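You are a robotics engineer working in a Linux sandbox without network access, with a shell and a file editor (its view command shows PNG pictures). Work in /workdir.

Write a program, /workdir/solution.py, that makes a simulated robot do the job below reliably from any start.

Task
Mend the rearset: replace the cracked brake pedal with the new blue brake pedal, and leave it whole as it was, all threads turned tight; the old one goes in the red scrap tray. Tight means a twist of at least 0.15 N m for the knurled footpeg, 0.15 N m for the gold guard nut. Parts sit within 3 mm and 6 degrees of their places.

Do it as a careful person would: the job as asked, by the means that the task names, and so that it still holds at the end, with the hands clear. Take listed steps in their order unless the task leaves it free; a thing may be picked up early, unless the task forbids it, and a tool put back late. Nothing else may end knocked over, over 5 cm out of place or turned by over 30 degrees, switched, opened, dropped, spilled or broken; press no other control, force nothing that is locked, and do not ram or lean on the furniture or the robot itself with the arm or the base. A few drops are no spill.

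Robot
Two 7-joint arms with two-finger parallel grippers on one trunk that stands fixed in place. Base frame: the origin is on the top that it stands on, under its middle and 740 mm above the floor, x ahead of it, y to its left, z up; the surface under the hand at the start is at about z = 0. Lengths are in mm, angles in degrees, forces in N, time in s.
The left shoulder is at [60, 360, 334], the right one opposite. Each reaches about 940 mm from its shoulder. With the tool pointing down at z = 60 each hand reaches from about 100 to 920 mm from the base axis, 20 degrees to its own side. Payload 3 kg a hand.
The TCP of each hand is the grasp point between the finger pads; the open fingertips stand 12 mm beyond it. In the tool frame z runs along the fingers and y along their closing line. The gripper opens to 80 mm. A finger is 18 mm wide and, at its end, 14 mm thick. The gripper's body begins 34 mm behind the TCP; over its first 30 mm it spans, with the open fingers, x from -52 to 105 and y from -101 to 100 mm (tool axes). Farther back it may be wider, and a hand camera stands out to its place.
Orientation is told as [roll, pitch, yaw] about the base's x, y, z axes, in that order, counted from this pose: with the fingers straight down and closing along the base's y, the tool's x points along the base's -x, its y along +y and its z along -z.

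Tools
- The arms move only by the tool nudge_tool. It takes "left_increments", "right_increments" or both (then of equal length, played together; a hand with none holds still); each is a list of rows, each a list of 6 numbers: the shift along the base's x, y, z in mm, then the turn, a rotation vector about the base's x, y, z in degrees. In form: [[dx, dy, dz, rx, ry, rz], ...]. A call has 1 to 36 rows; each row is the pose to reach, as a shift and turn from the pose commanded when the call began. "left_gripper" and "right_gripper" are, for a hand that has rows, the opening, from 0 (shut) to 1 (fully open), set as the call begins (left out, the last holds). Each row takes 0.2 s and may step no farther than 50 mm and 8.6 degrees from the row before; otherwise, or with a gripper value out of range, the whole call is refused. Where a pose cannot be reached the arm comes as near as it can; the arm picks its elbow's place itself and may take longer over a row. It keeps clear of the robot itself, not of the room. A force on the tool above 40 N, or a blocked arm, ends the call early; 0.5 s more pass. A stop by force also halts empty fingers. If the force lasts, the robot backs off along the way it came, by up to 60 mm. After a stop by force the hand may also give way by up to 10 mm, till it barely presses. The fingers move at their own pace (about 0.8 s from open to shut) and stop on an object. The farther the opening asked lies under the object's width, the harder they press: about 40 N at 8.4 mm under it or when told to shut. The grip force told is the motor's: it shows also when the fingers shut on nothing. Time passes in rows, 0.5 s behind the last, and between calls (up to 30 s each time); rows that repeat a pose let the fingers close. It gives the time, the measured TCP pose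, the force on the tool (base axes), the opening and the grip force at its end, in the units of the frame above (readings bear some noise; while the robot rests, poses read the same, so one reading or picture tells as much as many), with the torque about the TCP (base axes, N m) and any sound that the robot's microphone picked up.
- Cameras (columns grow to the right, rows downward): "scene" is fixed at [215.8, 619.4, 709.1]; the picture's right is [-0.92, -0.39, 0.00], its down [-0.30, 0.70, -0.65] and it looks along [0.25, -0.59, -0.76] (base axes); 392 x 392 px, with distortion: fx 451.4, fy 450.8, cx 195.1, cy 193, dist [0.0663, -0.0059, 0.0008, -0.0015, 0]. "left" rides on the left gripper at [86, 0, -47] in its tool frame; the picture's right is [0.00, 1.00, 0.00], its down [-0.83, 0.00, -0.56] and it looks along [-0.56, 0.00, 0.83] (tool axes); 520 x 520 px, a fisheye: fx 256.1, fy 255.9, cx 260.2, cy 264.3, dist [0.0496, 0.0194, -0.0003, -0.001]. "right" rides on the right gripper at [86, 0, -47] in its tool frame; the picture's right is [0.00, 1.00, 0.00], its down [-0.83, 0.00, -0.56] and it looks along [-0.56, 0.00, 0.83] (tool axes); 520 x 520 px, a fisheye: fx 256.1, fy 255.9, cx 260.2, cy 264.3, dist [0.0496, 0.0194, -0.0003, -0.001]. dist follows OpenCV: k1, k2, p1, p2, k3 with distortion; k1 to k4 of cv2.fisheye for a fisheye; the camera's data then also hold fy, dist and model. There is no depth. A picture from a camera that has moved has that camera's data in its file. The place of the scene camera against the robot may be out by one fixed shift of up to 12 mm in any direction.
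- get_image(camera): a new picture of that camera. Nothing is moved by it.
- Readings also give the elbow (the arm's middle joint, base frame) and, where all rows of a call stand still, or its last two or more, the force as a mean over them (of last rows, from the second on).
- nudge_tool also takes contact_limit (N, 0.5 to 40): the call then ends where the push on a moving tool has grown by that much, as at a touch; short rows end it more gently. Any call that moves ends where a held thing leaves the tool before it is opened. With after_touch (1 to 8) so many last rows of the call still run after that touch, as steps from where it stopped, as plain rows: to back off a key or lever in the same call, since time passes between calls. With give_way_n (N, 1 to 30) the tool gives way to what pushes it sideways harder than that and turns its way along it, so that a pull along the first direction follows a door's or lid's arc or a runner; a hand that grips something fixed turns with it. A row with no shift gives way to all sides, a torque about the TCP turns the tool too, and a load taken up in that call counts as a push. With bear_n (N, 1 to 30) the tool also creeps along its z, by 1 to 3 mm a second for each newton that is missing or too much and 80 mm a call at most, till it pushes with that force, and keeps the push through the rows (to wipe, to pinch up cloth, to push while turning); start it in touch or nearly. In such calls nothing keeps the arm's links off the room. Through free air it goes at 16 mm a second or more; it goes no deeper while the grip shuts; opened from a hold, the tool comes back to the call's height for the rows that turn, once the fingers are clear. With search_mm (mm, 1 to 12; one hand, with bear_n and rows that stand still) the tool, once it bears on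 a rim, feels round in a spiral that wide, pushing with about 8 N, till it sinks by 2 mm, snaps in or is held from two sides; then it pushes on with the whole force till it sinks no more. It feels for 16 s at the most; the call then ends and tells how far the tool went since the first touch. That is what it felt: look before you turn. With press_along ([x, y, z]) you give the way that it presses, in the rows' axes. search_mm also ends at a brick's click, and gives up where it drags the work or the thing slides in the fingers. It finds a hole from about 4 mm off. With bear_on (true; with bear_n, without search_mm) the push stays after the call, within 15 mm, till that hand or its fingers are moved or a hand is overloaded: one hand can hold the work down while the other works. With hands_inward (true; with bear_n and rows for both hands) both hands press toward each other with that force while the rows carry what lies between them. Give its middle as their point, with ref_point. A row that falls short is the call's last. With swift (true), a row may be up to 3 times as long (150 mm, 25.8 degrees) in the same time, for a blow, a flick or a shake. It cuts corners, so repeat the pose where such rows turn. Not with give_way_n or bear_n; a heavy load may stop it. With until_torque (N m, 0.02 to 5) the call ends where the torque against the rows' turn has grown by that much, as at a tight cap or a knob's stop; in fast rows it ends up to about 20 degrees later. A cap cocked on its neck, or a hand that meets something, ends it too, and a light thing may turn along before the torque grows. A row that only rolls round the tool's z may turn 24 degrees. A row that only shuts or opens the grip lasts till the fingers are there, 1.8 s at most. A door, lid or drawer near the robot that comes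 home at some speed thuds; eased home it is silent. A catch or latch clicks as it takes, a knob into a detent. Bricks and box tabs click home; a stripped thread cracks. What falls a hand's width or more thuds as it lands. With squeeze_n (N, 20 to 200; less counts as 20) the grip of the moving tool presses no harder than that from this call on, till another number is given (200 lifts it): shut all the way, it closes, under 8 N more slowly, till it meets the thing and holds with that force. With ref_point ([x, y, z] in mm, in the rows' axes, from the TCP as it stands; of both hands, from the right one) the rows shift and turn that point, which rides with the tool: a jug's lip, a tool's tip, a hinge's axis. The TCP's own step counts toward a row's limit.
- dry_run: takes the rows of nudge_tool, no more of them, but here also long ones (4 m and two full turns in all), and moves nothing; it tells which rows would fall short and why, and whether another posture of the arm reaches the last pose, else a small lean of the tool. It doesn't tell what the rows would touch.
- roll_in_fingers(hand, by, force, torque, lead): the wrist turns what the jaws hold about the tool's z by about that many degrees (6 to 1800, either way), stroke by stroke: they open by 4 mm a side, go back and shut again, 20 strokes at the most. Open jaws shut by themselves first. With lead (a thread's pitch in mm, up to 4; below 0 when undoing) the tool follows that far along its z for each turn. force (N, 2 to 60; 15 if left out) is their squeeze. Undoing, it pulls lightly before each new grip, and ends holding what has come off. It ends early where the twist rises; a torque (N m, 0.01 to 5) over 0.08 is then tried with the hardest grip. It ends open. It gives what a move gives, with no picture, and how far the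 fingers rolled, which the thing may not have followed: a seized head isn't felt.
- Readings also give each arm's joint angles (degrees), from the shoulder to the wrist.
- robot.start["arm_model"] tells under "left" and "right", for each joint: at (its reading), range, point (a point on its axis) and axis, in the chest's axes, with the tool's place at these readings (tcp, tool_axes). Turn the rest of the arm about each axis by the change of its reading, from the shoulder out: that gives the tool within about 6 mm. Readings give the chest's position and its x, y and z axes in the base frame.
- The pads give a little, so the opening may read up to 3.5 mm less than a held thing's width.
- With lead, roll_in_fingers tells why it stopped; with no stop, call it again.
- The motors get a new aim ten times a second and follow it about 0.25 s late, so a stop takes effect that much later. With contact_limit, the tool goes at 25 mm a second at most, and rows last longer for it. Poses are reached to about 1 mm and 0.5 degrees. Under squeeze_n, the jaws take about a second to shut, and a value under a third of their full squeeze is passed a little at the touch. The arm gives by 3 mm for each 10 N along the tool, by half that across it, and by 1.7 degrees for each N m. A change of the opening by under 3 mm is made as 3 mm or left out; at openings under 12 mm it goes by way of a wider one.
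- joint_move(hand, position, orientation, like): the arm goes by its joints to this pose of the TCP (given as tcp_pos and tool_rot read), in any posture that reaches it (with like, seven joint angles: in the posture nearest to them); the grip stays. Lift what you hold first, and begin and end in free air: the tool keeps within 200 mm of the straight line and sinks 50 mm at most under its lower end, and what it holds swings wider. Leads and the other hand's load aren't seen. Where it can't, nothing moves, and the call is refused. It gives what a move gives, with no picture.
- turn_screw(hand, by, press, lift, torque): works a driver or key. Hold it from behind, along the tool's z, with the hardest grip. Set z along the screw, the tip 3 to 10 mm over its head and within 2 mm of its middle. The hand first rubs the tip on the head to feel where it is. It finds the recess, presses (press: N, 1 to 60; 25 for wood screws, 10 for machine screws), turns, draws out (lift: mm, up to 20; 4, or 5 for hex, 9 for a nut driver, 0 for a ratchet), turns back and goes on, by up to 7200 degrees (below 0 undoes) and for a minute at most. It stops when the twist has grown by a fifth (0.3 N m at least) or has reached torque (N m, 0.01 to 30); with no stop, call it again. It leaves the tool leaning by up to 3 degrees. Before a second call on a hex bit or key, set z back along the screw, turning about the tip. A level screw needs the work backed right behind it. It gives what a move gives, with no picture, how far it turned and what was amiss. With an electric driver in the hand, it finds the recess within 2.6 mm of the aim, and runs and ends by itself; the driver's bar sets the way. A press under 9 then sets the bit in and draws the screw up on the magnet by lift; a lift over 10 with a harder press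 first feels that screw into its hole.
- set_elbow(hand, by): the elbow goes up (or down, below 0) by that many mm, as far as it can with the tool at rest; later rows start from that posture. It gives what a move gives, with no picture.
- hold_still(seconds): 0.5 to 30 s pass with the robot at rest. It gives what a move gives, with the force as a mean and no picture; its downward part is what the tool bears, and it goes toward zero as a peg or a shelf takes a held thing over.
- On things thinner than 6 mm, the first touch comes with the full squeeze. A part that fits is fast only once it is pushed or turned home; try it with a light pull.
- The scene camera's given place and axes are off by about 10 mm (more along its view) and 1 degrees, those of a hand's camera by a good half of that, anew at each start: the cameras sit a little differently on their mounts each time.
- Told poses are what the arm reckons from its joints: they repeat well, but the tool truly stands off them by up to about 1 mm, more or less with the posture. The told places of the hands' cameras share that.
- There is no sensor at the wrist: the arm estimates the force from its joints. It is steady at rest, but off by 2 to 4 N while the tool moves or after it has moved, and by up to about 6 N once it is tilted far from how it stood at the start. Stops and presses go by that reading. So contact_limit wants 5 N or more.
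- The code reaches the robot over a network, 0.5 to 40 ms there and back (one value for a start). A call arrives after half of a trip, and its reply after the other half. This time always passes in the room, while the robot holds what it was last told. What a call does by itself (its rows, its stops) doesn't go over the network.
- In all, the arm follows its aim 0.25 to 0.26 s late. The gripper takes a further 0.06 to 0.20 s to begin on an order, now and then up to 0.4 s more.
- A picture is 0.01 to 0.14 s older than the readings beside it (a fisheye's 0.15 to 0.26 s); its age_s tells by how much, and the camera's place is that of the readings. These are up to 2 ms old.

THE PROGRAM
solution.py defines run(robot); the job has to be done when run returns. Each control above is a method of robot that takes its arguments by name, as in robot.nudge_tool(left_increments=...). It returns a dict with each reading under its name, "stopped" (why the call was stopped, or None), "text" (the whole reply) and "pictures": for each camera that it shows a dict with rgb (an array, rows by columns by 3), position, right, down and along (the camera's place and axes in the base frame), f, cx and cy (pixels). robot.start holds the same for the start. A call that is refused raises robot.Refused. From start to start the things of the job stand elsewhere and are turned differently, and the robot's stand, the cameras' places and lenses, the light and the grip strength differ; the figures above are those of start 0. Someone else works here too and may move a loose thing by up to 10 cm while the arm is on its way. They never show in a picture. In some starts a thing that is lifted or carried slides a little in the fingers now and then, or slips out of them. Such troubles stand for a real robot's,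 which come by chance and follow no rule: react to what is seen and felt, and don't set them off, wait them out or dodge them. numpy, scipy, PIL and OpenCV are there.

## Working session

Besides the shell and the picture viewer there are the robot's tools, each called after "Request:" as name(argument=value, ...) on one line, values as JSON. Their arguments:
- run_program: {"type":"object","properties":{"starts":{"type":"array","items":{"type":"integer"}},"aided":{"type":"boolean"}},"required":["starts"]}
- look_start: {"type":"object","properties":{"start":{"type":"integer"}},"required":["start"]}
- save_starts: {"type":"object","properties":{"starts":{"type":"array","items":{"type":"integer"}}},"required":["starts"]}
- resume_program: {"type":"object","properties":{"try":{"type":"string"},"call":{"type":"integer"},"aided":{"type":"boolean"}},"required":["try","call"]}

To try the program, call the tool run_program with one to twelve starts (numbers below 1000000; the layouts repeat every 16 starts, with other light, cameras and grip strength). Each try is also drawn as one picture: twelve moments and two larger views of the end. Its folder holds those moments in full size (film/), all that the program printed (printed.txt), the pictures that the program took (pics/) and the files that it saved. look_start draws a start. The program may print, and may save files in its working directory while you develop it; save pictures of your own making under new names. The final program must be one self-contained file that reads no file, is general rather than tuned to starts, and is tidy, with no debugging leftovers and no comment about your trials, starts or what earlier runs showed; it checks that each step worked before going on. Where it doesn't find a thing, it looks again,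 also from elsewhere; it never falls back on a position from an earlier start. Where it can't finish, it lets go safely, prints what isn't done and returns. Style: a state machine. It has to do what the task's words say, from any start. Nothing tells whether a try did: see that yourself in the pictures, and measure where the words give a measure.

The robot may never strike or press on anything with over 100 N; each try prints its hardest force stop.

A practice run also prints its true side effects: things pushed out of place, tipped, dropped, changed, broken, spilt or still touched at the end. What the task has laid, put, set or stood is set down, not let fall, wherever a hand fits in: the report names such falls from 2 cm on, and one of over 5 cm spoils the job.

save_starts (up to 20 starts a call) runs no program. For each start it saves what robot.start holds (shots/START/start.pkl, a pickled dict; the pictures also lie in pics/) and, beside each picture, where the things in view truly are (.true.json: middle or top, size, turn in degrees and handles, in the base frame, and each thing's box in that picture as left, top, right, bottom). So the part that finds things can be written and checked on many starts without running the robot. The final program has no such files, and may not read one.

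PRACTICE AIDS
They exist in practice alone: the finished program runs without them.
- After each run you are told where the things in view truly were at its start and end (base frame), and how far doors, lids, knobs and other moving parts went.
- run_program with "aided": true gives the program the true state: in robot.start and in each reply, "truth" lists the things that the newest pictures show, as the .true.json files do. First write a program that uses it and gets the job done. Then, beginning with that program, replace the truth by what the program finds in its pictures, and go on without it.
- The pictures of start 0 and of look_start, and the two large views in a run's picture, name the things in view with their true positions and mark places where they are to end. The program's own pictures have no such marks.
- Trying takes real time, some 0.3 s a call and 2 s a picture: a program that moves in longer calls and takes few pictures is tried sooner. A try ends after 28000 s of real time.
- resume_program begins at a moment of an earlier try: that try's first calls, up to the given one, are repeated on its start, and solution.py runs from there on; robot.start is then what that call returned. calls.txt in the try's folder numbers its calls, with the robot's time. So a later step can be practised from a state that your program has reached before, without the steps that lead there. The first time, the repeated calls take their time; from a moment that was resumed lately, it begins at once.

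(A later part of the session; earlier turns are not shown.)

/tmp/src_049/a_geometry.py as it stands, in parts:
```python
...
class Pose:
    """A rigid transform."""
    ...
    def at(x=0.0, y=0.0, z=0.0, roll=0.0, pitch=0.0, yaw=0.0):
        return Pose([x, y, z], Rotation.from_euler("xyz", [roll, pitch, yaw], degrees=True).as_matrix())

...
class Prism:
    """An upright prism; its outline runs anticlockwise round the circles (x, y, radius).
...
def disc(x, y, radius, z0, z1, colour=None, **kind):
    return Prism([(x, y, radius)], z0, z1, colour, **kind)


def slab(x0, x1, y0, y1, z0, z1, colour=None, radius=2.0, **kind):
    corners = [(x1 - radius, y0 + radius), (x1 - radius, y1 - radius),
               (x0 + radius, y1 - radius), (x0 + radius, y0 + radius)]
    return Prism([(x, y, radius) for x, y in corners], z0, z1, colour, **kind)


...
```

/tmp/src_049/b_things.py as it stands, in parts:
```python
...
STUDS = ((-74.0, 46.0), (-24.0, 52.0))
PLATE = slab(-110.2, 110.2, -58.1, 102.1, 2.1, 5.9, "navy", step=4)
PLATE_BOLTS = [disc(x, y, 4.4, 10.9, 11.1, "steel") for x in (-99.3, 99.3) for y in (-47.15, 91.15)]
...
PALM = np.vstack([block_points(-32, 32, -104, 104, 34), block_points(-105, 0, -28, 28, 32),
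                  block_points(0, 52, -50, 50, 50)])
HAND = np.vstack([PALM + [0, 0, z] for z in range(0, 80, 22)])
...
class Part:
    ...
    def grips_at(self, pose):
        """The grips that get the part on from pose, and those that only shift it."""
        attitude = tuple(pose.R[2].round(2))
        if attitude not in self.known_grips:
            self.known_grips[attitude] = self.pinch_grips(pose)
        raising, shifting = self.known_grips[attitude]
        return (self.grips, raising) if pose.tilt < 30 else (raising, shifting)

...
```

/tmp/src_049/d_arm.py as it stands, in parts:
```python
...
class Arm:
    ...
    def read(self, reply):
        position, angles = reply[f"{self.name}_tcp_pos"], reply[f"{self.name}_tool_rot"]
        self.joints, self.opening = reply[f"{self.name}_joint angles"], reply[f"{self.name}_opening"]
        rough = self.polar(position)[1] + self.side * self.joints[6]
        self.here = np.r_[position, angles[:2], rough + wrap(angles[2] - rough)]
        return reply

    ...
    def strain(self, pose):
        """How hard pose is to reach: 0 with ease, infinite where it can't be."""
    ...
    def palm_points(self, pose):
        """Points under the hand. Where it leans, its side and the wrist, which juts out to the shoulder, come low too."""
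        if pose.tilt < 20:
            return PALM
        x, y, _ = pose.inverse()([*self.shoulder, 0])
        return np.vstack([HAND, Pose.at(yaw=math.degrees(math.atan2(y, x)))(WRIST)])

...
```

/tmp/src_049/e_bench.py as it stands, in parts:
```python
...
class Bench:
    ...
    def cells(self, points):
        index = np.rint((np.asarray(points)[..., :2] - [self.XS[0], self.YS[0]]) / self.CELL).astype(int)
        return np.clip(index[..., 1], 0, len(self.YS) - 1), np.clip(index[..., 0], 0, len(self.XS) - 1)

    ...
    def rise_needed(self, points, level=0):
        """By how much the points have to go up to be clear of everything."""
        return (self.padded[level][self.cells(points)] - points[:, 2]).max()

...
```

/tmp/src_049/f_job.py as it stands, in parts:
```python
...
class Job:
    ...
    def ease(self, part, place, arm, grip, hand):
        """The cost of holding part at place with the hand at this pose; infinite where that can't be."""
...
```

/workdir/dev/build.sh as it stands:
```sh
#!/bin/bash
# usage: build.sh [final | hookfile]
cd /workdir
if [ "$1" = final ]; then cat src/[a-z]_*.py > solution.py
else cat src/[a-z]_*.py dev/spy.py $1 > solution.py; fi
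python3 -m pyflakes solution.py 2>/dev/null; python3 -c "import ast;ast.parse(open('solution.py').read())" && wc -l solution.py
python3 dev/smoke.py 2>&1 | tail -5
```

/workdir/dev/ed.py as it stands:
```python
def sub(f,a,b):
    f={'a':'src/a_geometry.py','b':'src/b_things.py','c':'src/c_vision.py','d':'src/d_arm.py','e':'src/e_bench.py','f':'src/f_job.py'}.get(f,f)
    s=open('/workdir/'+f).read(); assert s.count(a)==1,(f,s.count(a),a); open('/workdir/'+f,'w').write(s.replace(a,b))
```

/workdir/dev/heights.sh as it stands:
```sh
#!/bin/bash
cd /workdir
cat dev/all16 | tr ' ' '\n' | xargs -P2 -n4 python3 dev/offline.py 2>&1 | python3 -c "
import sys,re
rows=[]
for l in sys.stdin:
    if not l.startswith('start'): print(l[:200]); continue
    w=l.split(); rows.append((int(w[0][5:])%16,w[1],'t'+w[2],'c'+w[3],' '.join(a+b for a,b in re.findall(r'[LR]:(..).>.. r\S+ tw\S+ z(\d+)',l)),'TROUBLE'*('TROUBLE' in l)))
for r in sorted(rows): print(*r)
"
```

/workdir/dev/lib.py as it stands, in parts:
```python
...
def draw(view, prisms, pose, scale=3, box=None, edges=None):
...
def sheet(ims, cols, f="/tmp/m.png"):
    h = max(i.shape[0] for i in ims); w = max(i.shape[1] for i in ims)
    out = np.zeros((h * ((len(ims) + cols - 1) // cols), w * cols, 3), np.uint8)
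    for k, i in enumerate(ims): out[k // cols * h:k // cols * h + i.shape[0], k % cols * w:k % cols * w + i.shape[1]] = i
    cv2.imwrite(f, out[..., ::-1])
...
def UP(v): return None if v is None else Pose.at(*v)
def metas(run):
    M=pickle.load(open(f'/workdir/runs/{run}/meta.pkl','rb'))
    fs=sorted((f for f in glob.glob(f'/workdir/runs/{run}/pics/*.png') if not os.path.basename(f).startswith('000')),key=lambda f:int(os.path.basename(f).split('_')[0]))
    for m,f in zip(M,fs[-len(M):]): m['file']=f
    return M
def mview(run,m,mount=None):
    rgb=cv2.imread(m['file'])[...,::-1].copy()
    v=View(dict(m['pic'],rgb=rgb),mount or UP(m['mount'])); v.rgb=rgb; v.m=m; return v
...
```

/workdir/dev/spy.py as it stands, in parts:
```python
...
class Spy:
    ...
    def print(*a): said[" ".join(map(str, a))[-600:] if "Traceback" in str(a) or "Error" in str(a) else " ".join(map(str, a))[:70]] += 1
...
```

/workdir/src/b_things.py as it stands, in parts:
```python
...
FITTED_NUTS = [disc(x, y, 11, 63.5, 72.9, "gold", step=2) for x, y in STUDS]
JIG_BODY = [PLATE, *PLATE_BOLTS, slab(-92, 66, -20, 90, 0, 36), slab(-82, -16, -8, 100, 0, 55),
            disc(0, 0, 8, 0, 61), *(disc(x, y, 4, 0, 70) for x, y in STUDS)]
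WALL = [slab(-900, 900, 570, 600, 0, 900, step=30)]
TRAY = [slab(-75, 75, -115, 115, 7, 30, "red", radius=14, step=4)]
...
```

View /tmp/m.png

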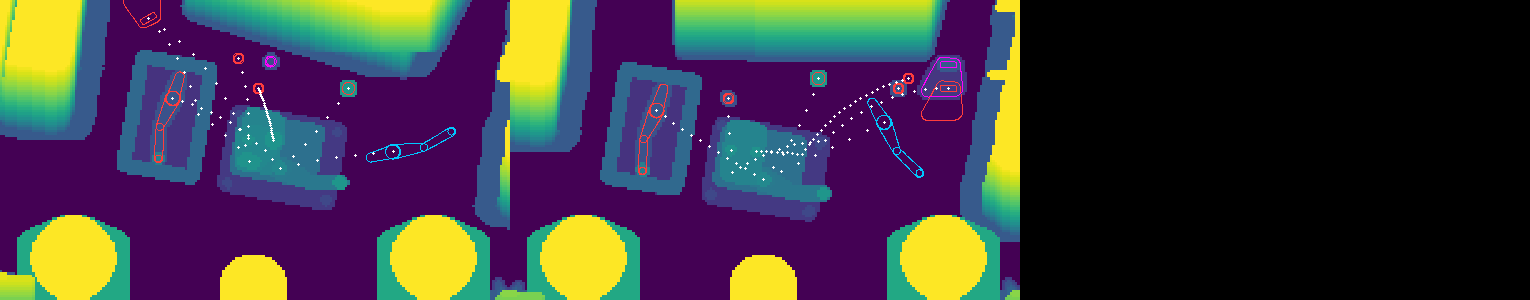

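```bash
cd /workdir && for v in old new; do
src=dev/e2e.py; [ $v = old ] && src=/tmp/old/e2e.py
python3 - $src <<'EOF' > /tmp/e_$v.py
import sys
s=open(sys.argv[1]).read()
s=s.replace("    rng=np.random","    if n!=4: continue\n    rng=np.random")
s=s.replace("out.append('MOVED');","out.append('MOVED'); report(job,p);")
s=s.replace("import builtins;","""import builtins
def report(job,part):
    builtins.print('moved',P(part.pose)); a,b=part.grips_at(part.pose); H=[]
    for arm in job.arms:
        for g in [*a,*b]:
            h=part.pose*g.hand; H.append((round(job.bench.rise_needed(h(arm.palm_points(h)))),round(min(9999,job.ease(part,part.place,arm,g,h)+g.cost)),arm.name,P(h),'strain',round(min(9999,arm.strain(h))),'palm only',round(job.bench.rise_needed(h(PALM)))))
    for h in sorted([h for h in H if h[5]<9999],key=lambda h:(h[1],h[0]))[:4]: builtins.print(*h)
""")
s=s.replace("\n ims=[]","\nims=[]").replace("    if not ok:","    builtins.print(out)\n    if not ok:")
print(s)
EOF
echo $v; python3 /tmp/e_$v.py 1 100 $(cat dev/all16) | cut -c1-330; done
```

```text
old
moved ([453.98 -34.49   0.  ] [  0.   0. -30.])
-9 870 right ([453.98 -34.49  16.44] [ -0.  42. 135.]) strain 5 palm only -12
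-9 870 right ([453.98 -34.49  16.44] [ -0.  42. 135.]) strain 5 palm only -12
-4 973 left ([453.98 -34.49  16.44] [   0.   42. -165.]) strain 0 palm only -13
-4 973 left ([453.98 -34.49  16.44] [   0.   42. -165.]) strain 0 palm only -13
['Lfo>ta131', 'Lgu>ta131', 'Lgu>ta96', 'Lhe>ta119', 'Lcr>tr119', 'Lbl>ji96', 'Lhe>ji119', 'Lgu>ji119', 'MOVED', 'Rgu>ta225', 'Lgu>ji236', 'Lfo>ji236']
1 of 16
new
moved ([453.98 -34.49   0.  ] [  0.   0. -30.])
1 9999 right ([453.98 -34.49  19.  ] [ -0.  30. 135.]) strain 0 palm only 1
1 9999 right ([453.98 -34.49  19.  ] [  0.  30. 165.]) strain 0 palm only 1
1 9999 left ([453.98 -34.49  19.  ] [ -0.  30. 135.]) strain 35 palm only 1
1 9999 left ([453.98 -34.49  19.  ] [  0.  30. 165.]) strain 5 palm only 1
L0 FAIL 19s 8 <shove: no hand can get at guard nut 1>x11 <Not done: guard nut 1 to jig, footpeg to>
['Lfo>ta131', 'Lgu>ta131', 'Lgu>ta96', 'Lhe>ta101', 'Lcr>tr101', 'Lbl>ji96', 'Lhe>ji119', 'Lgu>ji119', 'MOVED', '<shove: no hand can get at guard nut 1>', '<shove: no hand can get at guard nut 1>', '<shove: no hand can get at guard nut 1>', '<shove: no hand can get at guard nut 1>', '<shove: no hand can get at guard nut 1>', '<s
0 of 16
```

```bash
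cd /workdir && python3 - <<'EOF'
s=open('/tmp/e_new.py').read()
s=s.replace("    for h in sorted(","""    for arm,yaw in ((job.arms[0],135),(job.arms[1],-165)):
        h=Pose.at(453.98,-34.49,16.44,0,42,yaw); q=arm.palm_points(h); w=h(q); d=job.bench.padded[0][job.bench.cells(w)]-w[:,2]
        for i in np.argsort(-d)[:3]: builtins.print(arm.name,i<len(HAND),q[i].round(),w[i].round(),d[i].round(),(d>0).sum())
    raise SystemExit
    for h in sorted(""")
open('/tmp/e_new2.py','w').write(s)
EOF
python3 /tmp/e_new2.py 1 100 $(cat dev/all16)
```

```text
moved ([453.98 -34.49   0.  ] [  0.   0. -30.])
right True [52. 50. 72.] [357.  -8.  35.] 22.0 11
right True [32. 87. 56.] [349. -52.  37.] 20.0 11
right True [52. 50. 94.] [347.   2.  52.] 5.0 11
left True [ 52. -50.  72.] [357.  -9.  35.] 22.0 6
left True [ 52. -50.  94.] [343. -12.  52.] 5.0 6
left True [ 52. -42.  94.] [345. -21.  52.] 5.0 6
```

```bash
cd /workdir && cat > /tmp/t3.py <<'EOF'
exec(open('/workdir/dev/lib.py').read())
ims=[]
for run in ('032_start56','032_start58','032_start60'):
    m=[m for m in metas(run) if m['state']=='verify' and m['part']=='blue pedal'][-1]
    v=mview(run,m); jig=UP(m['jig'])
    ims.append(draw(v,[slab(-92, 66, -20, 90, 35.5, 36), slab(-82, -16, -8, 100, 54.5, 55)],jig,2,250))
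sheet(ims,3)
EOF
python3 /tmp/t3.py
```

```text
(no output)
```

View /tmp/m.png

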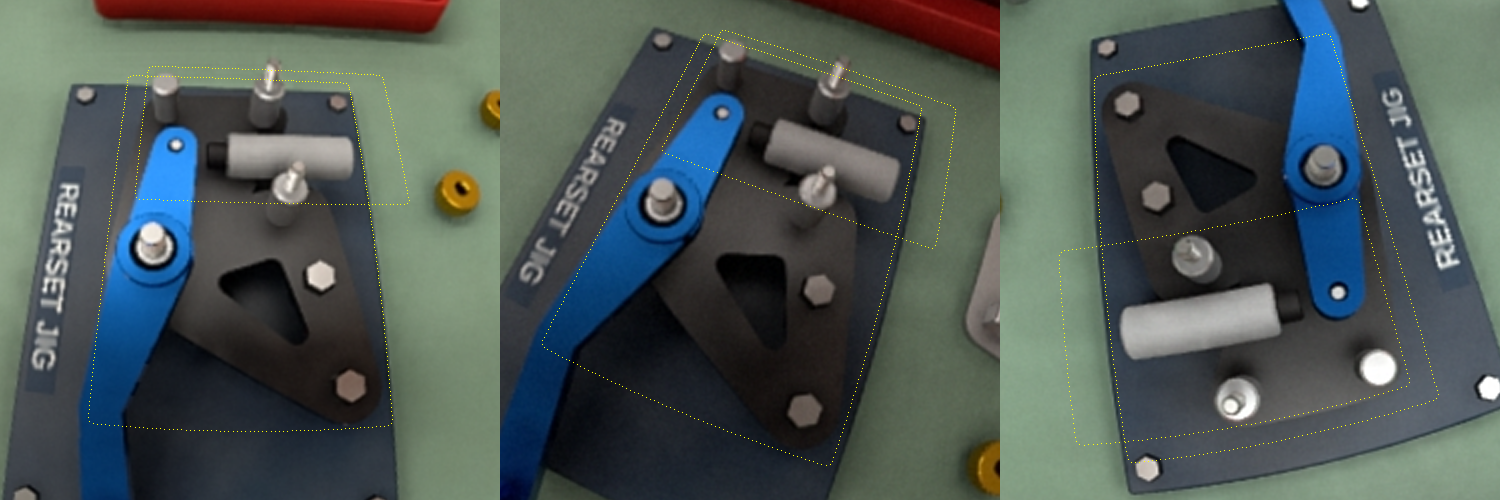

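```bash
cd /workdir && cat > /tmp/t3.py <<'EOF'
exec(open('/workdir/dev/lib.py').read())
ims=[]
S=[Prism([(50.3, 75.1, 14), (-74, 46, 15), (-74, 0, 15), (0, 0, 22)], 29.5, 30), slab(-57, -35, 15, 84, 45, 45.5), *(disc(x, y, 7.5, 53.5, 54) for x, y in (*STUDS, (-74, 0)))]
for run in ('032_start56','032_start58','032_start60'):
    m=[m for m in metas(run) if m['state']=='verify' and m['part']=='blue pedal'][-1]
    v=mview(run,m); jig=UP(m['jig'])
    ims.append(draw(v,S,jig,2,250))
sheet(ims,3)
EOF
python3 /tmp/t3.py
```

```text
(no output)
```

View /tmp/m.png

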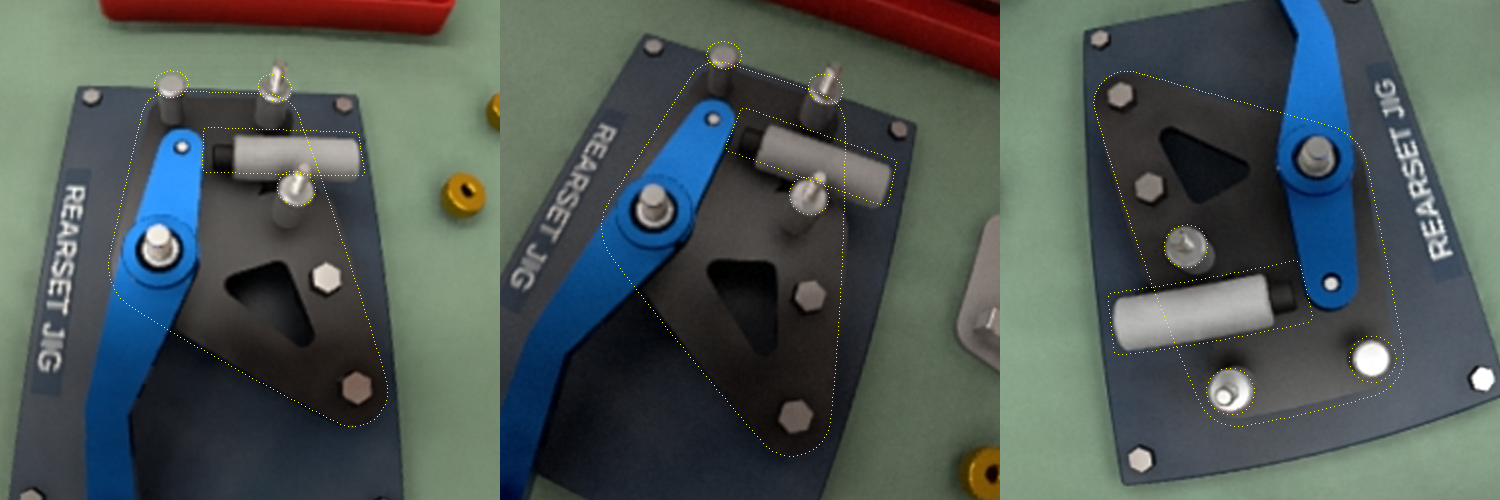

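```bash
cd /workdir && python3 - <<'EOF'
exec(open('dev/ed.py').read())
sub('b', """JIG_BODY = [PLATE, *PLATE_BOLTS, slab(-92, 66, -20, 90, 0, 36), slab(-82, -16, -8, 100, 0, 55),
            disc(0, 0, 8, 0, 61), *(disc(x, y, 4, 0, 70) for x, y in STUDS)]
""", """BRACKET = Prism([(50.3, 75.1, 15), (-74, 46, 15), (-74, 0, 15), (0, 0, 22)], 0, 36)
JIG_BODY = [PLATE, *PLATE_BOLTS, BRACKET, slab(-82, -16, -8, 60, 0, 55), slab(-57, -35, 15, 85, 0, 55),
            disc(0, 0, 8, 0, 61), *(disc(x, y, 4, 0, 70) for x, y in STUDS)]
""")
EOF
grep -n "JIG_BODY\|bench" src/c_vision.py | head; (for s in 1 3; do python3 dev/e2e.py $s 100 $(cat dev/all16); done > /tmp/e1.txt 2>&1 & for s in 2 4; do python3 dev/e2e.py $s 100 $(cat dev/all16); done > /tmp/e2.txt 2>&1; wait); cut -c1-200 /tmp/e1.txt /tmp/e2.txt; dev/heights.sh
```

```text
183:def recognise(views, part, centre, bench):
185:    highest = min(66, bench.heights[bench.cells(block_points(-60, 60, -60, 60, 0) + centre)].max())
192:            under = bench.heights[bench.cells(pose(part.corners))]
16 of 16
16 of 16
16 of 16
16 of 16
0 w223 t233 c17 fo131 gu97 gu96 he101 cr96 bl87 he119 gu106 gu106 fo139 
1 w204 t288 c12 fo131 gu98 gu96 he111 cr96 bl158 bl96 he111 gu106 gu106 fo139 
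2 w255 t262 c9 fo131 gu98 gu95 he101 cr96 bl96 he111 gu106 gu106 fo139 
3 w264 t254 c17 fo131 gu99 gu96 he101 cr96 bl96 he111 gu106 gu106 fo139 
4 w195 t238 c9 fo142 gu98 gu96 he111 cr96 bl96 he111 gu106 gu106 fo142 
5 w211 t308 c18 fo131 gu98 gu96 he136 cr96 bl68 bl87 he136 gu106 gu106 fo139 
6 w209 t298 c21 fo142 gu98 gu96 he101 cr96 bl96 he111 gu106 gu106 fo142 
7 w169 t285 c6 fo131 gu97 gu96 he101 cr96 bl96 he111 gu106 gu106 fo139 
8 w244 t268 c15 fo131 gu97 gu96 he101 cr96 bl96 he111 gu106 gu106 fo139 
9 w96 t275 c20 fo142 gu97 gu96 he156 cr96 bl128 bl106 he156 gu106 gu106 fo142 
10 w246 t314 c4 fo142 gu99 gu96 he101 cr96 bl68 bl96 he111 gu106 gu106 fo142 
11 w196 t318 c13 fo142 gu98 gu96 he101 cr96 bl96 he111 gu106 gu106 fo142 
12 w243 t296 c18 fo131 gu98 gu96 he111 cr96 bl68 bl87 he111 gu106 gu106 fo139 
13 w261 t241 c10 fo142 gu99 gu96 he111 cr96 bl96 he111 gu106 gu106 fo142 
14 w183 t287 c-1 fo131 gu98 gu104 he101 cr96 bl96 he111 gu106 gu106 fo142 
15 w231 t291 c16 fo131 gu98 gu96 he111 cr96 bl87 he111 gu106 gu106 fo139 
```

```bash
cd /workdir && dev/build.sh final && rm -rf /tmp/src_049 && cp -r src /tmp/src_049
```

```text
1531 solution.py
smoke ok
```

Request:
run_program(starts=[101,102,103,104,106,108,110,111])

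```text
start 101: the program ran to its end; ended at 1182 s after 507 calls; force stops 0; side effects: none; picture: runs/049_start101/film.png
truly, at the start (base frame, mm): blue brake pedal middle [359.0, -304.0, 23.0], turned 156.0 degrees; heel guard middle [252.0, 73.0, 64.0], turned -92.0 degrees; knurled footpeg middle [222.0, 23.0, 87.0], turned -92.0 degrees; gold guard nut middle [271.0, 95.0, 66.0], turned -92.0 degrees; gold guard nut middle [275.0, 45.0, 66.0], turned -92.0 degrees; cracked brake pedal middle [217.0, -15.0, 53.0], turned -92.0 degrees; red scrap tray top [291.0, 261.0, 4.0], turned -92.0 degrees; rearset leaflet middle [563.0, 24.0, 133.0], turned -104.0 degrees; awning degreaser can middle [635.0, 488.0, 107.0], turned -92.0 degrees; awning silicone spray can middle [599.0, -472.0, 107.0], turned -92.0 degrees; steel drip pan middle [460.0, 494.0, 10.0], turned -92.0 degrees; awning copper paste tin middle [479.0, -472.0, 34.0], turned -92.0 degrees; steel drip pan middle [424.0, -465.0, 10.0], turned -92.0 degrees; red scrap tray middle [291.0, 261.0, 15.0], turned -92.0 degrees
truly, at the end (base frame, mm): blue brake pedal middle [216.0, -15.0, 53.0], turned -93.0 degrees; heel guard middle [252.0, 74.0, 64.0], turned -92.0 degrees; knurled footpeg middle [222.0, 23.0, 87.0], turned 9.0 degrees; gold guard nut middle [271.0, 95.0, 66.0], turned -41.0 degrees; gold guard nut middle [275.0, 45.0, 66.0], turned -31.0 degrees; cracked brake pedal middle [292.0, 260.0, 27.0], turned 178.0 degrees; red scrap tray top [291.0, 261.0, 4.0], turned -92.0 degrees; awning silicone spray can middle [599.0, -472.0, 107.0], turned -92.0 degrees; awning degreaser can middle [635.0, 488.0, 107.0], turned -92.0 degrees; awning copper paste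 tin middle [479.0, -472.0, 34.0], turned -92.0 degrees; steel drip pan middle [460.0, 494.0, 10.0], turned -92.0 degrees

start 102: the program ran to its end; ended at 1358 s after 622 calls; force stops 0; side effects: none; picture: runs/049_start102/film.png
truly, at the start (base frame, mm): blue brake pedal middle [306.0, -228.0, 23.0], turned -139.0 degrees; heel guard middle [255.0, 32.0, 64.0], turned -82.0 degrees; knurled footpeg middle [235.0, -22.0, 87.0], turned -82.0 degrees; gold guard nut middle [270.0, 57.0, 66.0], turned -82.0 degrees; gold guard nut middle [283.0, 9.0, 66.0], turned -82.0 degrees; cracked brake pedal middle [236.0, -61.0, 53.0], turned -82.0 degrees; red scrap tray top [260.0, 224.0, 4.0], turned -82.0 degrees; awning silicone spray can middle [695.0, -441.0, 107.0], turned -82.0 degrees; awning copper paste tin middle [576.0, -463.0, 34.0], turned -82.0 degrees; rearset leaflet middle [580.0, -72.0, 133.0], turned -84.0 degrees; steel drip pan middle [521.0, -466.0, 10.0], turned -82.0 degrees; red scrap tray middle [260.0, 224.0, 15.0], turned -82.0 degrees; awning degreaser can middle [557.0, 509.0, 107.0], turned -82.0 degrees; steel drip pan middle [384.0, 484.0, 10.0], turned -82.0 degrees
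truly, at the end (base frame, mm): blue brake pedal middle [236.0, -61.0, 53.0], turned -82.0 degrees; heel guard middle [256.0, 32.0, 64.0], turned -82.0 degrees; knurled footpeg middle [235.0, -22.0, 87.0], turned 18.0 degrees; gold guard nut middle [270.0, 57.0, 66.0], turned 93.0 degrees; gold guard nut middle [283.0, 9.0, 66.0], turned 11.0 degrees; cracked brake pedal middle [260.0, 224.0, 27.0], turned -171.0 degrees; red scrap tray top [260.0, 224.0, 4.0], turned -82.0 degrees; steel drip pan middle [384.0, 484.0, 10.0], turned -82.0 degrees; awning copper paste tin middle [576.0, -463.0, 34.0], turned -82.0 degrees
carry: the right arm stopped in row 16 (right hand): the held thing left the tool
carry: the right arm stopped in row 4 (right hand): the held thing left the tool
grasp: the jaws shut to 0.0 mm on the guard nut 1

start 103: the program ran to its end; ended at 1172 s after 496 calls; force stops 0; side effects: none; picture: runs/049_start103/film.png
truly, at the start (base frame, mm): blue brake pedal middle [348.0, -87.0, 23.0], turned 64.0 degrees; heel guard middle [210.0, 42.0, 64.0], turned -96.0 degrees; knurled footpeg middle [178.0, -5.0, 87.0], turned -96.0 degrees; gold guard nut middle [231.0, 63.0, 66.0], turned -96.0 degrees; gold guard nut middle [232.0, 13.0, 66.0], turned -96.0 degrees; cracked brake pedal middle [169.0, -43.0, 53.0], turned -96.0 degrees; red scrap tray top [263.0, 227.0, 4.0], turned -96.0 degrees; awning degreaser can middle [621.0, 430.0, 107.0], turned -96.0 degrees; rearset leaflet middle [531.0, -67.0, 133.0], turned -99.0 degrees; steel drip pan middle [447.0, 449.0, 10.0], turned -96.0 degrees; awning silicone spray can middle [520.0, -524.0, 107.0], turned -96.0 degrees; red scrap tray middle [263.0,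 227.0, 15.0], turned -96.0 degrees
truly, at the end (base frame, mm): blue brake pedal middle [169.0, -43.0, 53.0], turned -96.0 degrees; heel guard middle [211.0, 43.0, 64.0], turned -96.0 degrees; knurled footpeg middle [178.0, -5.0, 87.0], turned 7.0 degrees; gold guard nut middle [231.0, 63.0, 66.0], turned -36.0 degrees; gold guard nut middle [232.0, 13.0, 66.0], turned -12.0 degrees; cracked brake pedal middle [263.0, 225.0, 27.0], turned 175.0 degrees; red scrap tray top [263.0, 227.0, 4.0], turned -96.0 degrees; awning silicone spray can middle [520.0, -524.0, 107.0], turned -96.0 degrees; awning copper paste tin middle [400.0, -517.0, 34.0], turned -96.0 degrees; awning degreaser can middle [621.0, 430.0, 107.0], turned -96.0 degrees; steel drip pan middle [346.0, -506.0, 10.0], turned -96.0 degrees

start 104: the program ran to its end; ended at 1132 s after 483 calls; force stops 0; side effects: none; picture: runs/049_start104/film.png
truly, at the start (base frame, mm): blue brake pedal middle [402.0, -292.0, 23.0], turned 145.0 degrees; heel guard middle [279.0, -35.0, 64.0], turned -85.0 degrees; knurled footpeg middle [256.0, -89.0, 87.0], turned -85.0 degrees; gold guard nut middle [295.0, -11.0, 66.0], turned -85.0 degrees; gold guard nut middle [305.0, -60.0, 66.0], turned -85.0 degrees; cracked brake pedal middle [255.0, -127.0, 53.0], turned -85.0 degrees; red scrap tray top [293.0, 156.0, 4.0], turned -85.0 degrees; rearset leaflet middle [615.0, -43.0, 133.0], turned -84.0 degrees; red scrap tray middle [293.0, 156.0, 15.0], turned -85.0 degrees; awning silicone spray can middle [694.0, -530.0, 107.0], turned -85.0 degrees; awning copper paste tin middle [575.0, -546.0, 34.0], turned -85.0 degrees; steel drip pan middle [520.0, -546.0, 10.0],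 turned -85.0 degrees; awning degreaser can middle [604.0, 426.0, 107.0], turned -85.0 degrees
truly, at the end (base frame, mm): blue brake pedal middle [255.0, -127.0, 53.0], turned -85.0 degrees; heel guard middle [279.0, -35.0, 64.0], turned -85.0 degrees; knurled footpeg middle [256.0, -89.0, 87.0], turned 13.0 degrees; gold guard nut middle [295.0, -11.0, 66.0], turned -28.0 degrees; gold guard nut middle [305.0, -60.0, 66.0], turned -18.0 degrees; cracked brake pedal middle [294.0, 141.0, 27.0], turned -174.0 degrees; red scrap tray top [293.0, 156.0, 4.0], turned -85.0 degrees; awning silicone spray can middle [694.0, -530.0, 107.0], turned -85.0 degrees; awning copper paste tin middle [575.0, -546.0, 34.0], turned -85.0 degrees; steel drip pan middle [520.0, -546.0, 10.0], turned -85.0 degrees

start 106: the program ran to its end; ended at 1178 s after 496 calls; force stops 0; side effects: none; picture: runs/049_start106/film.png
truly, at the start (base frame, mm): blue brake pedal middle [332.0, -225.0, 23.0], turned 96.0 degrees; heel guard middle [265.0, 115.0, 64.0], turned -92.0 degrees; knurled footpeg middle [235.0, 65.0, 87.0], turned -92.0 degrees; gold guard nut middle [284.0, 137.0, 66.0], turned -92.0 degrees; gold guard nut middle [288.0, 87.0, 66.0], turned -92.0 degrees; cracked brake pedal middle [229.0, 27.0, 53.0], turned -92.0 degrees; red scrap tray top [305.0, 302.0, 4.0], turned -92.0 degrees; rearset leaflet middle [577.0, -32.0, 133.0], turned -97.0 degrees; awning degreaser can middle [649.0, 528.0, 107.0], turned -92.0 degrees; red scrap tray middle [305.0, 302.0, 15.0], turned -92.0 degrees; steel drip pan middle [474.0, 536.0, 10.0], turned -92.0 degrees; awning silicone spray can middle [610.0, -431.0, 107.0], turned -92.0 degrees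; awning copper paste tin middle [490.0, -431.0, 34.0], turned -92.0 degrees
truly, at the end (base frame, mm): blue brake pedal middle [229.0, 27.0, 53.0], turned -93.0 degrees; heel guard middle [265.0, 115.0, 64.0], turned -92.0 degrees; knurled footpeg middle [235.0, 65.0, 87.0], turned 8.0 degrees; gold guard nut middle [284.0, 137.0, 66.0], turned -40.0 degrees; gold guard nut middle [288.0, 87.0, 66.0], turned -30.0 degrees; cracked brake pedal middle [305.0, 303.0, 27.0], turned 179.0 degrees; red scrap tray top [305.0, 302.0, 4.0], turned -92.0 degrees; awning degreaser can middle [649.0, 528.0, 107.0], turned -92.0 degrees; awning silicone spray can middle [610.0, -431.0, 107.0], turned -92.0 degrees; steel drip pan middle [474.0, 536.0, 10.0], turned -92.0 degrees; awning copper paste tin middle [490.0, -431.0, 34.0], turned -92.0 degrees

start 108: the program ran to its end; ended at 1163 s after 496 calls; force stops 0; side effects: none; picture: runs/049_start108/film.png
truly, at the start (base frame, mm): blue brake pedal middle [247.0, -279.0, 23.0], turned -29.0 degrees; heel guard middle [272.0, 55.0, 64.0], turned -94.0 degrees; knurled footpeg middle [240.0, 6.0, 87.0], turned -94.0 degrees; gold guard nut middle [292.0, 76.0, 66.0], turned -94.0 degrees; gold guard nut middle [294.0, 26.0, 66.0], turned -94.0 degrees; cracked brake pedal middle [233.0, -32.0, 53.0], turned -94.0 degrees; red scrap tray top [318.0, 241.0, 4.0], turned -94.0 degrees; rearset leaflet middle [562.0, -144.0, 133.0], turned -84.0 degrees; awning degreaser can middle [670.0, 455.0, 107.0], turned -94.0 degrees; awning silicone spray can middle [598.0, -502.0, 107.0], turned -94.0 degrees; steel drip pan middle [496.0, 468.0, 10.0], turned -94.0 degrees; red scrap tray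 middle [318.0, 241.0, 15.0], turned -94.0 degrees; awning copper paste tin middle [478.0, -498.0, 34.0], turned -94.0 degrees
truly, at the end (base frame, mm): blue brake pedal middle [233.0, -32.0, 53.0], turned -95.0 degrees; heel guard middle [272.0, 54.0, 64.0], turned -94.0 degrees; knurled footpeg middle [240.0, 6.0, 87.0], turned 75.0 degrees; gold guard nut middle [292.0, 76.0, 66.0], turned -42.0 degrees; gold guard nut middle [294.0, 26.0, 66.0], turned -59.0 degrees; cracked brake pedal middle [317.0, 241.0, 27.0], turned 176.0 degrees; red scrap tray top [318.0, 241.0, 4.0], turned -94.0 degrees; awning silicone spray can middle [598.0, -502.0, 107.0], turned -94.0 degrees; awning copper paste tin middle [478.0, -498.0, 34.0], turned -94.0 degrees; awning degreaser can middle [670.0, 455.0, 107.0], turned -94.0 degrees; steel drip pan middle [424.0, -489.0, 10.0], turned -94.0 degrees

start 110: the program ran to its end; ended at 1137 s after 481 calls; force stops 0; side effects: none; picture: runs/049_start110/film.png
truly, at the start (base frame, mm): blue brake pedal middle [296.0, -258.0, 23.0], turned -141.0 degrees; heel guard middle [254.0, 45.0, 64.0], turned -100.0 degrees; knurled footpeg middle [218.0, 0.0, 87.0], turned -100.0 degrees; gold guard nut middle [276.0, 64.0, 66.0], turned -100.0 degrees; gold guard nut middle [273.0, 14.0, 66.0], turned -100.0 degrees; cracked brake pedal middle [207.0, -38.0, 53.0], turned -100.0 degrees; red scrap tray top [318.0, 226.0, 4.0], turned -100.0 degrees; rearset leaflet middle [552.0, -76.0, 133.0], turned -91.0 degrees; awning degreaser can middle [690.0, 404.0, 107.0], turned -100.0 degrees; steel drip pan middle [517.0, 434.0, 10.0], turned -100.0 degrees; red scrap tray middle [318.0, 226.0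, 15.0], turned -100.0 degrees
truly, at the end (base frame, mm): blue brake pedal middle [207.0, -38.0, 53.0], turned -100.0 degrees; heel guard middle [254.0, 45.0, 64.0], turned -100.0 degrees; knurled footpeg middle [218.0, 0.0, 87.0], turned -133.0 degrees; gold guard nut middle [276.0, 64.0, 66.0], turned -40.0 degrees; gold guard nut middle [273.0, 14.0, 66.0], turned -34.0 degrees; cracked brake pedal middle [320.0, 225.0, 27.0], turned 171.0 degrees; red scrap tray top [318.0, 226.0, 4.0], turned -100.0 degrees; awning silicone spray can middle [524.0, -541.0, 107.0], turned -100.0 degrees; awning copper paste tin middle [405.0, -526.0, 34.0], turned -100.0 degrees; steel drip pan middle [351.0, -511.0, 10.0], turned -100.0 degrees

start 111: the program ran to its end; ended at 1159 s after 479 calls; force stops 0; side effects: none; picture: runs/049_start111/film.png
truly, at the start (base frame, mm): blue brake pedal middle [215.0, -221.0, 23.0], turned -88.0 degrees; heel guard middle [229.0, 93.0, 64.0], turned -90.0 degrees; knurled footpeg middle [202.0, 42.0, 87.0], turned -90.0 degrees; gold guard nut middle [248.0, 116.0, 66.0], turned -90.0 degrees; gold guard nut middle [254.0, 66.0, 66.0], turned -90.0 degrees; cracked brake pedal middle [198.0, 4.0, 53.0], turned -90.0 degrees; red scrap tray top [261.0, 282.0, 4.0], turned -90.0 degrees; awning silicone spray can middle [599.0, -436.0, 107.0], turned -90.0 degrees; awning copper paste tin middle [479.0, -442.0, 34.0], turned -90.0 degrees; awning degreaser can middle [595.0, 524.0, 107.0], turned -90.0 degrees; steel drip pan middle [424.0, -437.0, 10.0], turned -90.0 degrees; rearset leaflet middle [539.0, -3.0, 133.0], turned -78.0 degrees; steel drip pan middle [420.0, 523.0, 10.0], turned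 -90.0 degrees; red scrap tray middle [261.0, 282.0, 15.0], turned -90.0 degrees
truly, at the end (base frame, mm): blue brake pedal middle [198.0, 4.0, 53.0], turned -90.0 degrees; heel guard middle [230.0, 94.0, 64.0], turned -90.0 degrees; knurled footpeg middle [202.0, 42.0, 87.0], turned 12.0 degrees; gold guard nut middle [248.0, 116.0, 67.0], turned -32.0 degrees; gold guard nut middle [254.0, 66.0, 66.0], turned -27.0 degrees; cracked brake pedal middle [261.0, 266.0, 27.0], turned -179.0 degrees; awning silicone spray can middle [599.0, -436.0, 107.0], turned -90.0 degrees; awning copper paste tin middle [479.0, -442.0, 34.0], turned -90.0 degrees
```

```bash
cd /workdir && cp solution.py /tmp/sol_before.py && dev/build.sh final && cmp solution.py /tmp/sol_before.py && echo same && wc -l solution.py && diff -r src /tmp/src_049 && echo src_same; ls
```

```text
1531 solution.py
smoke ok
same
1531 solution.py
src_same
dev
pics
runs
shots
solution.py
src
start0
```

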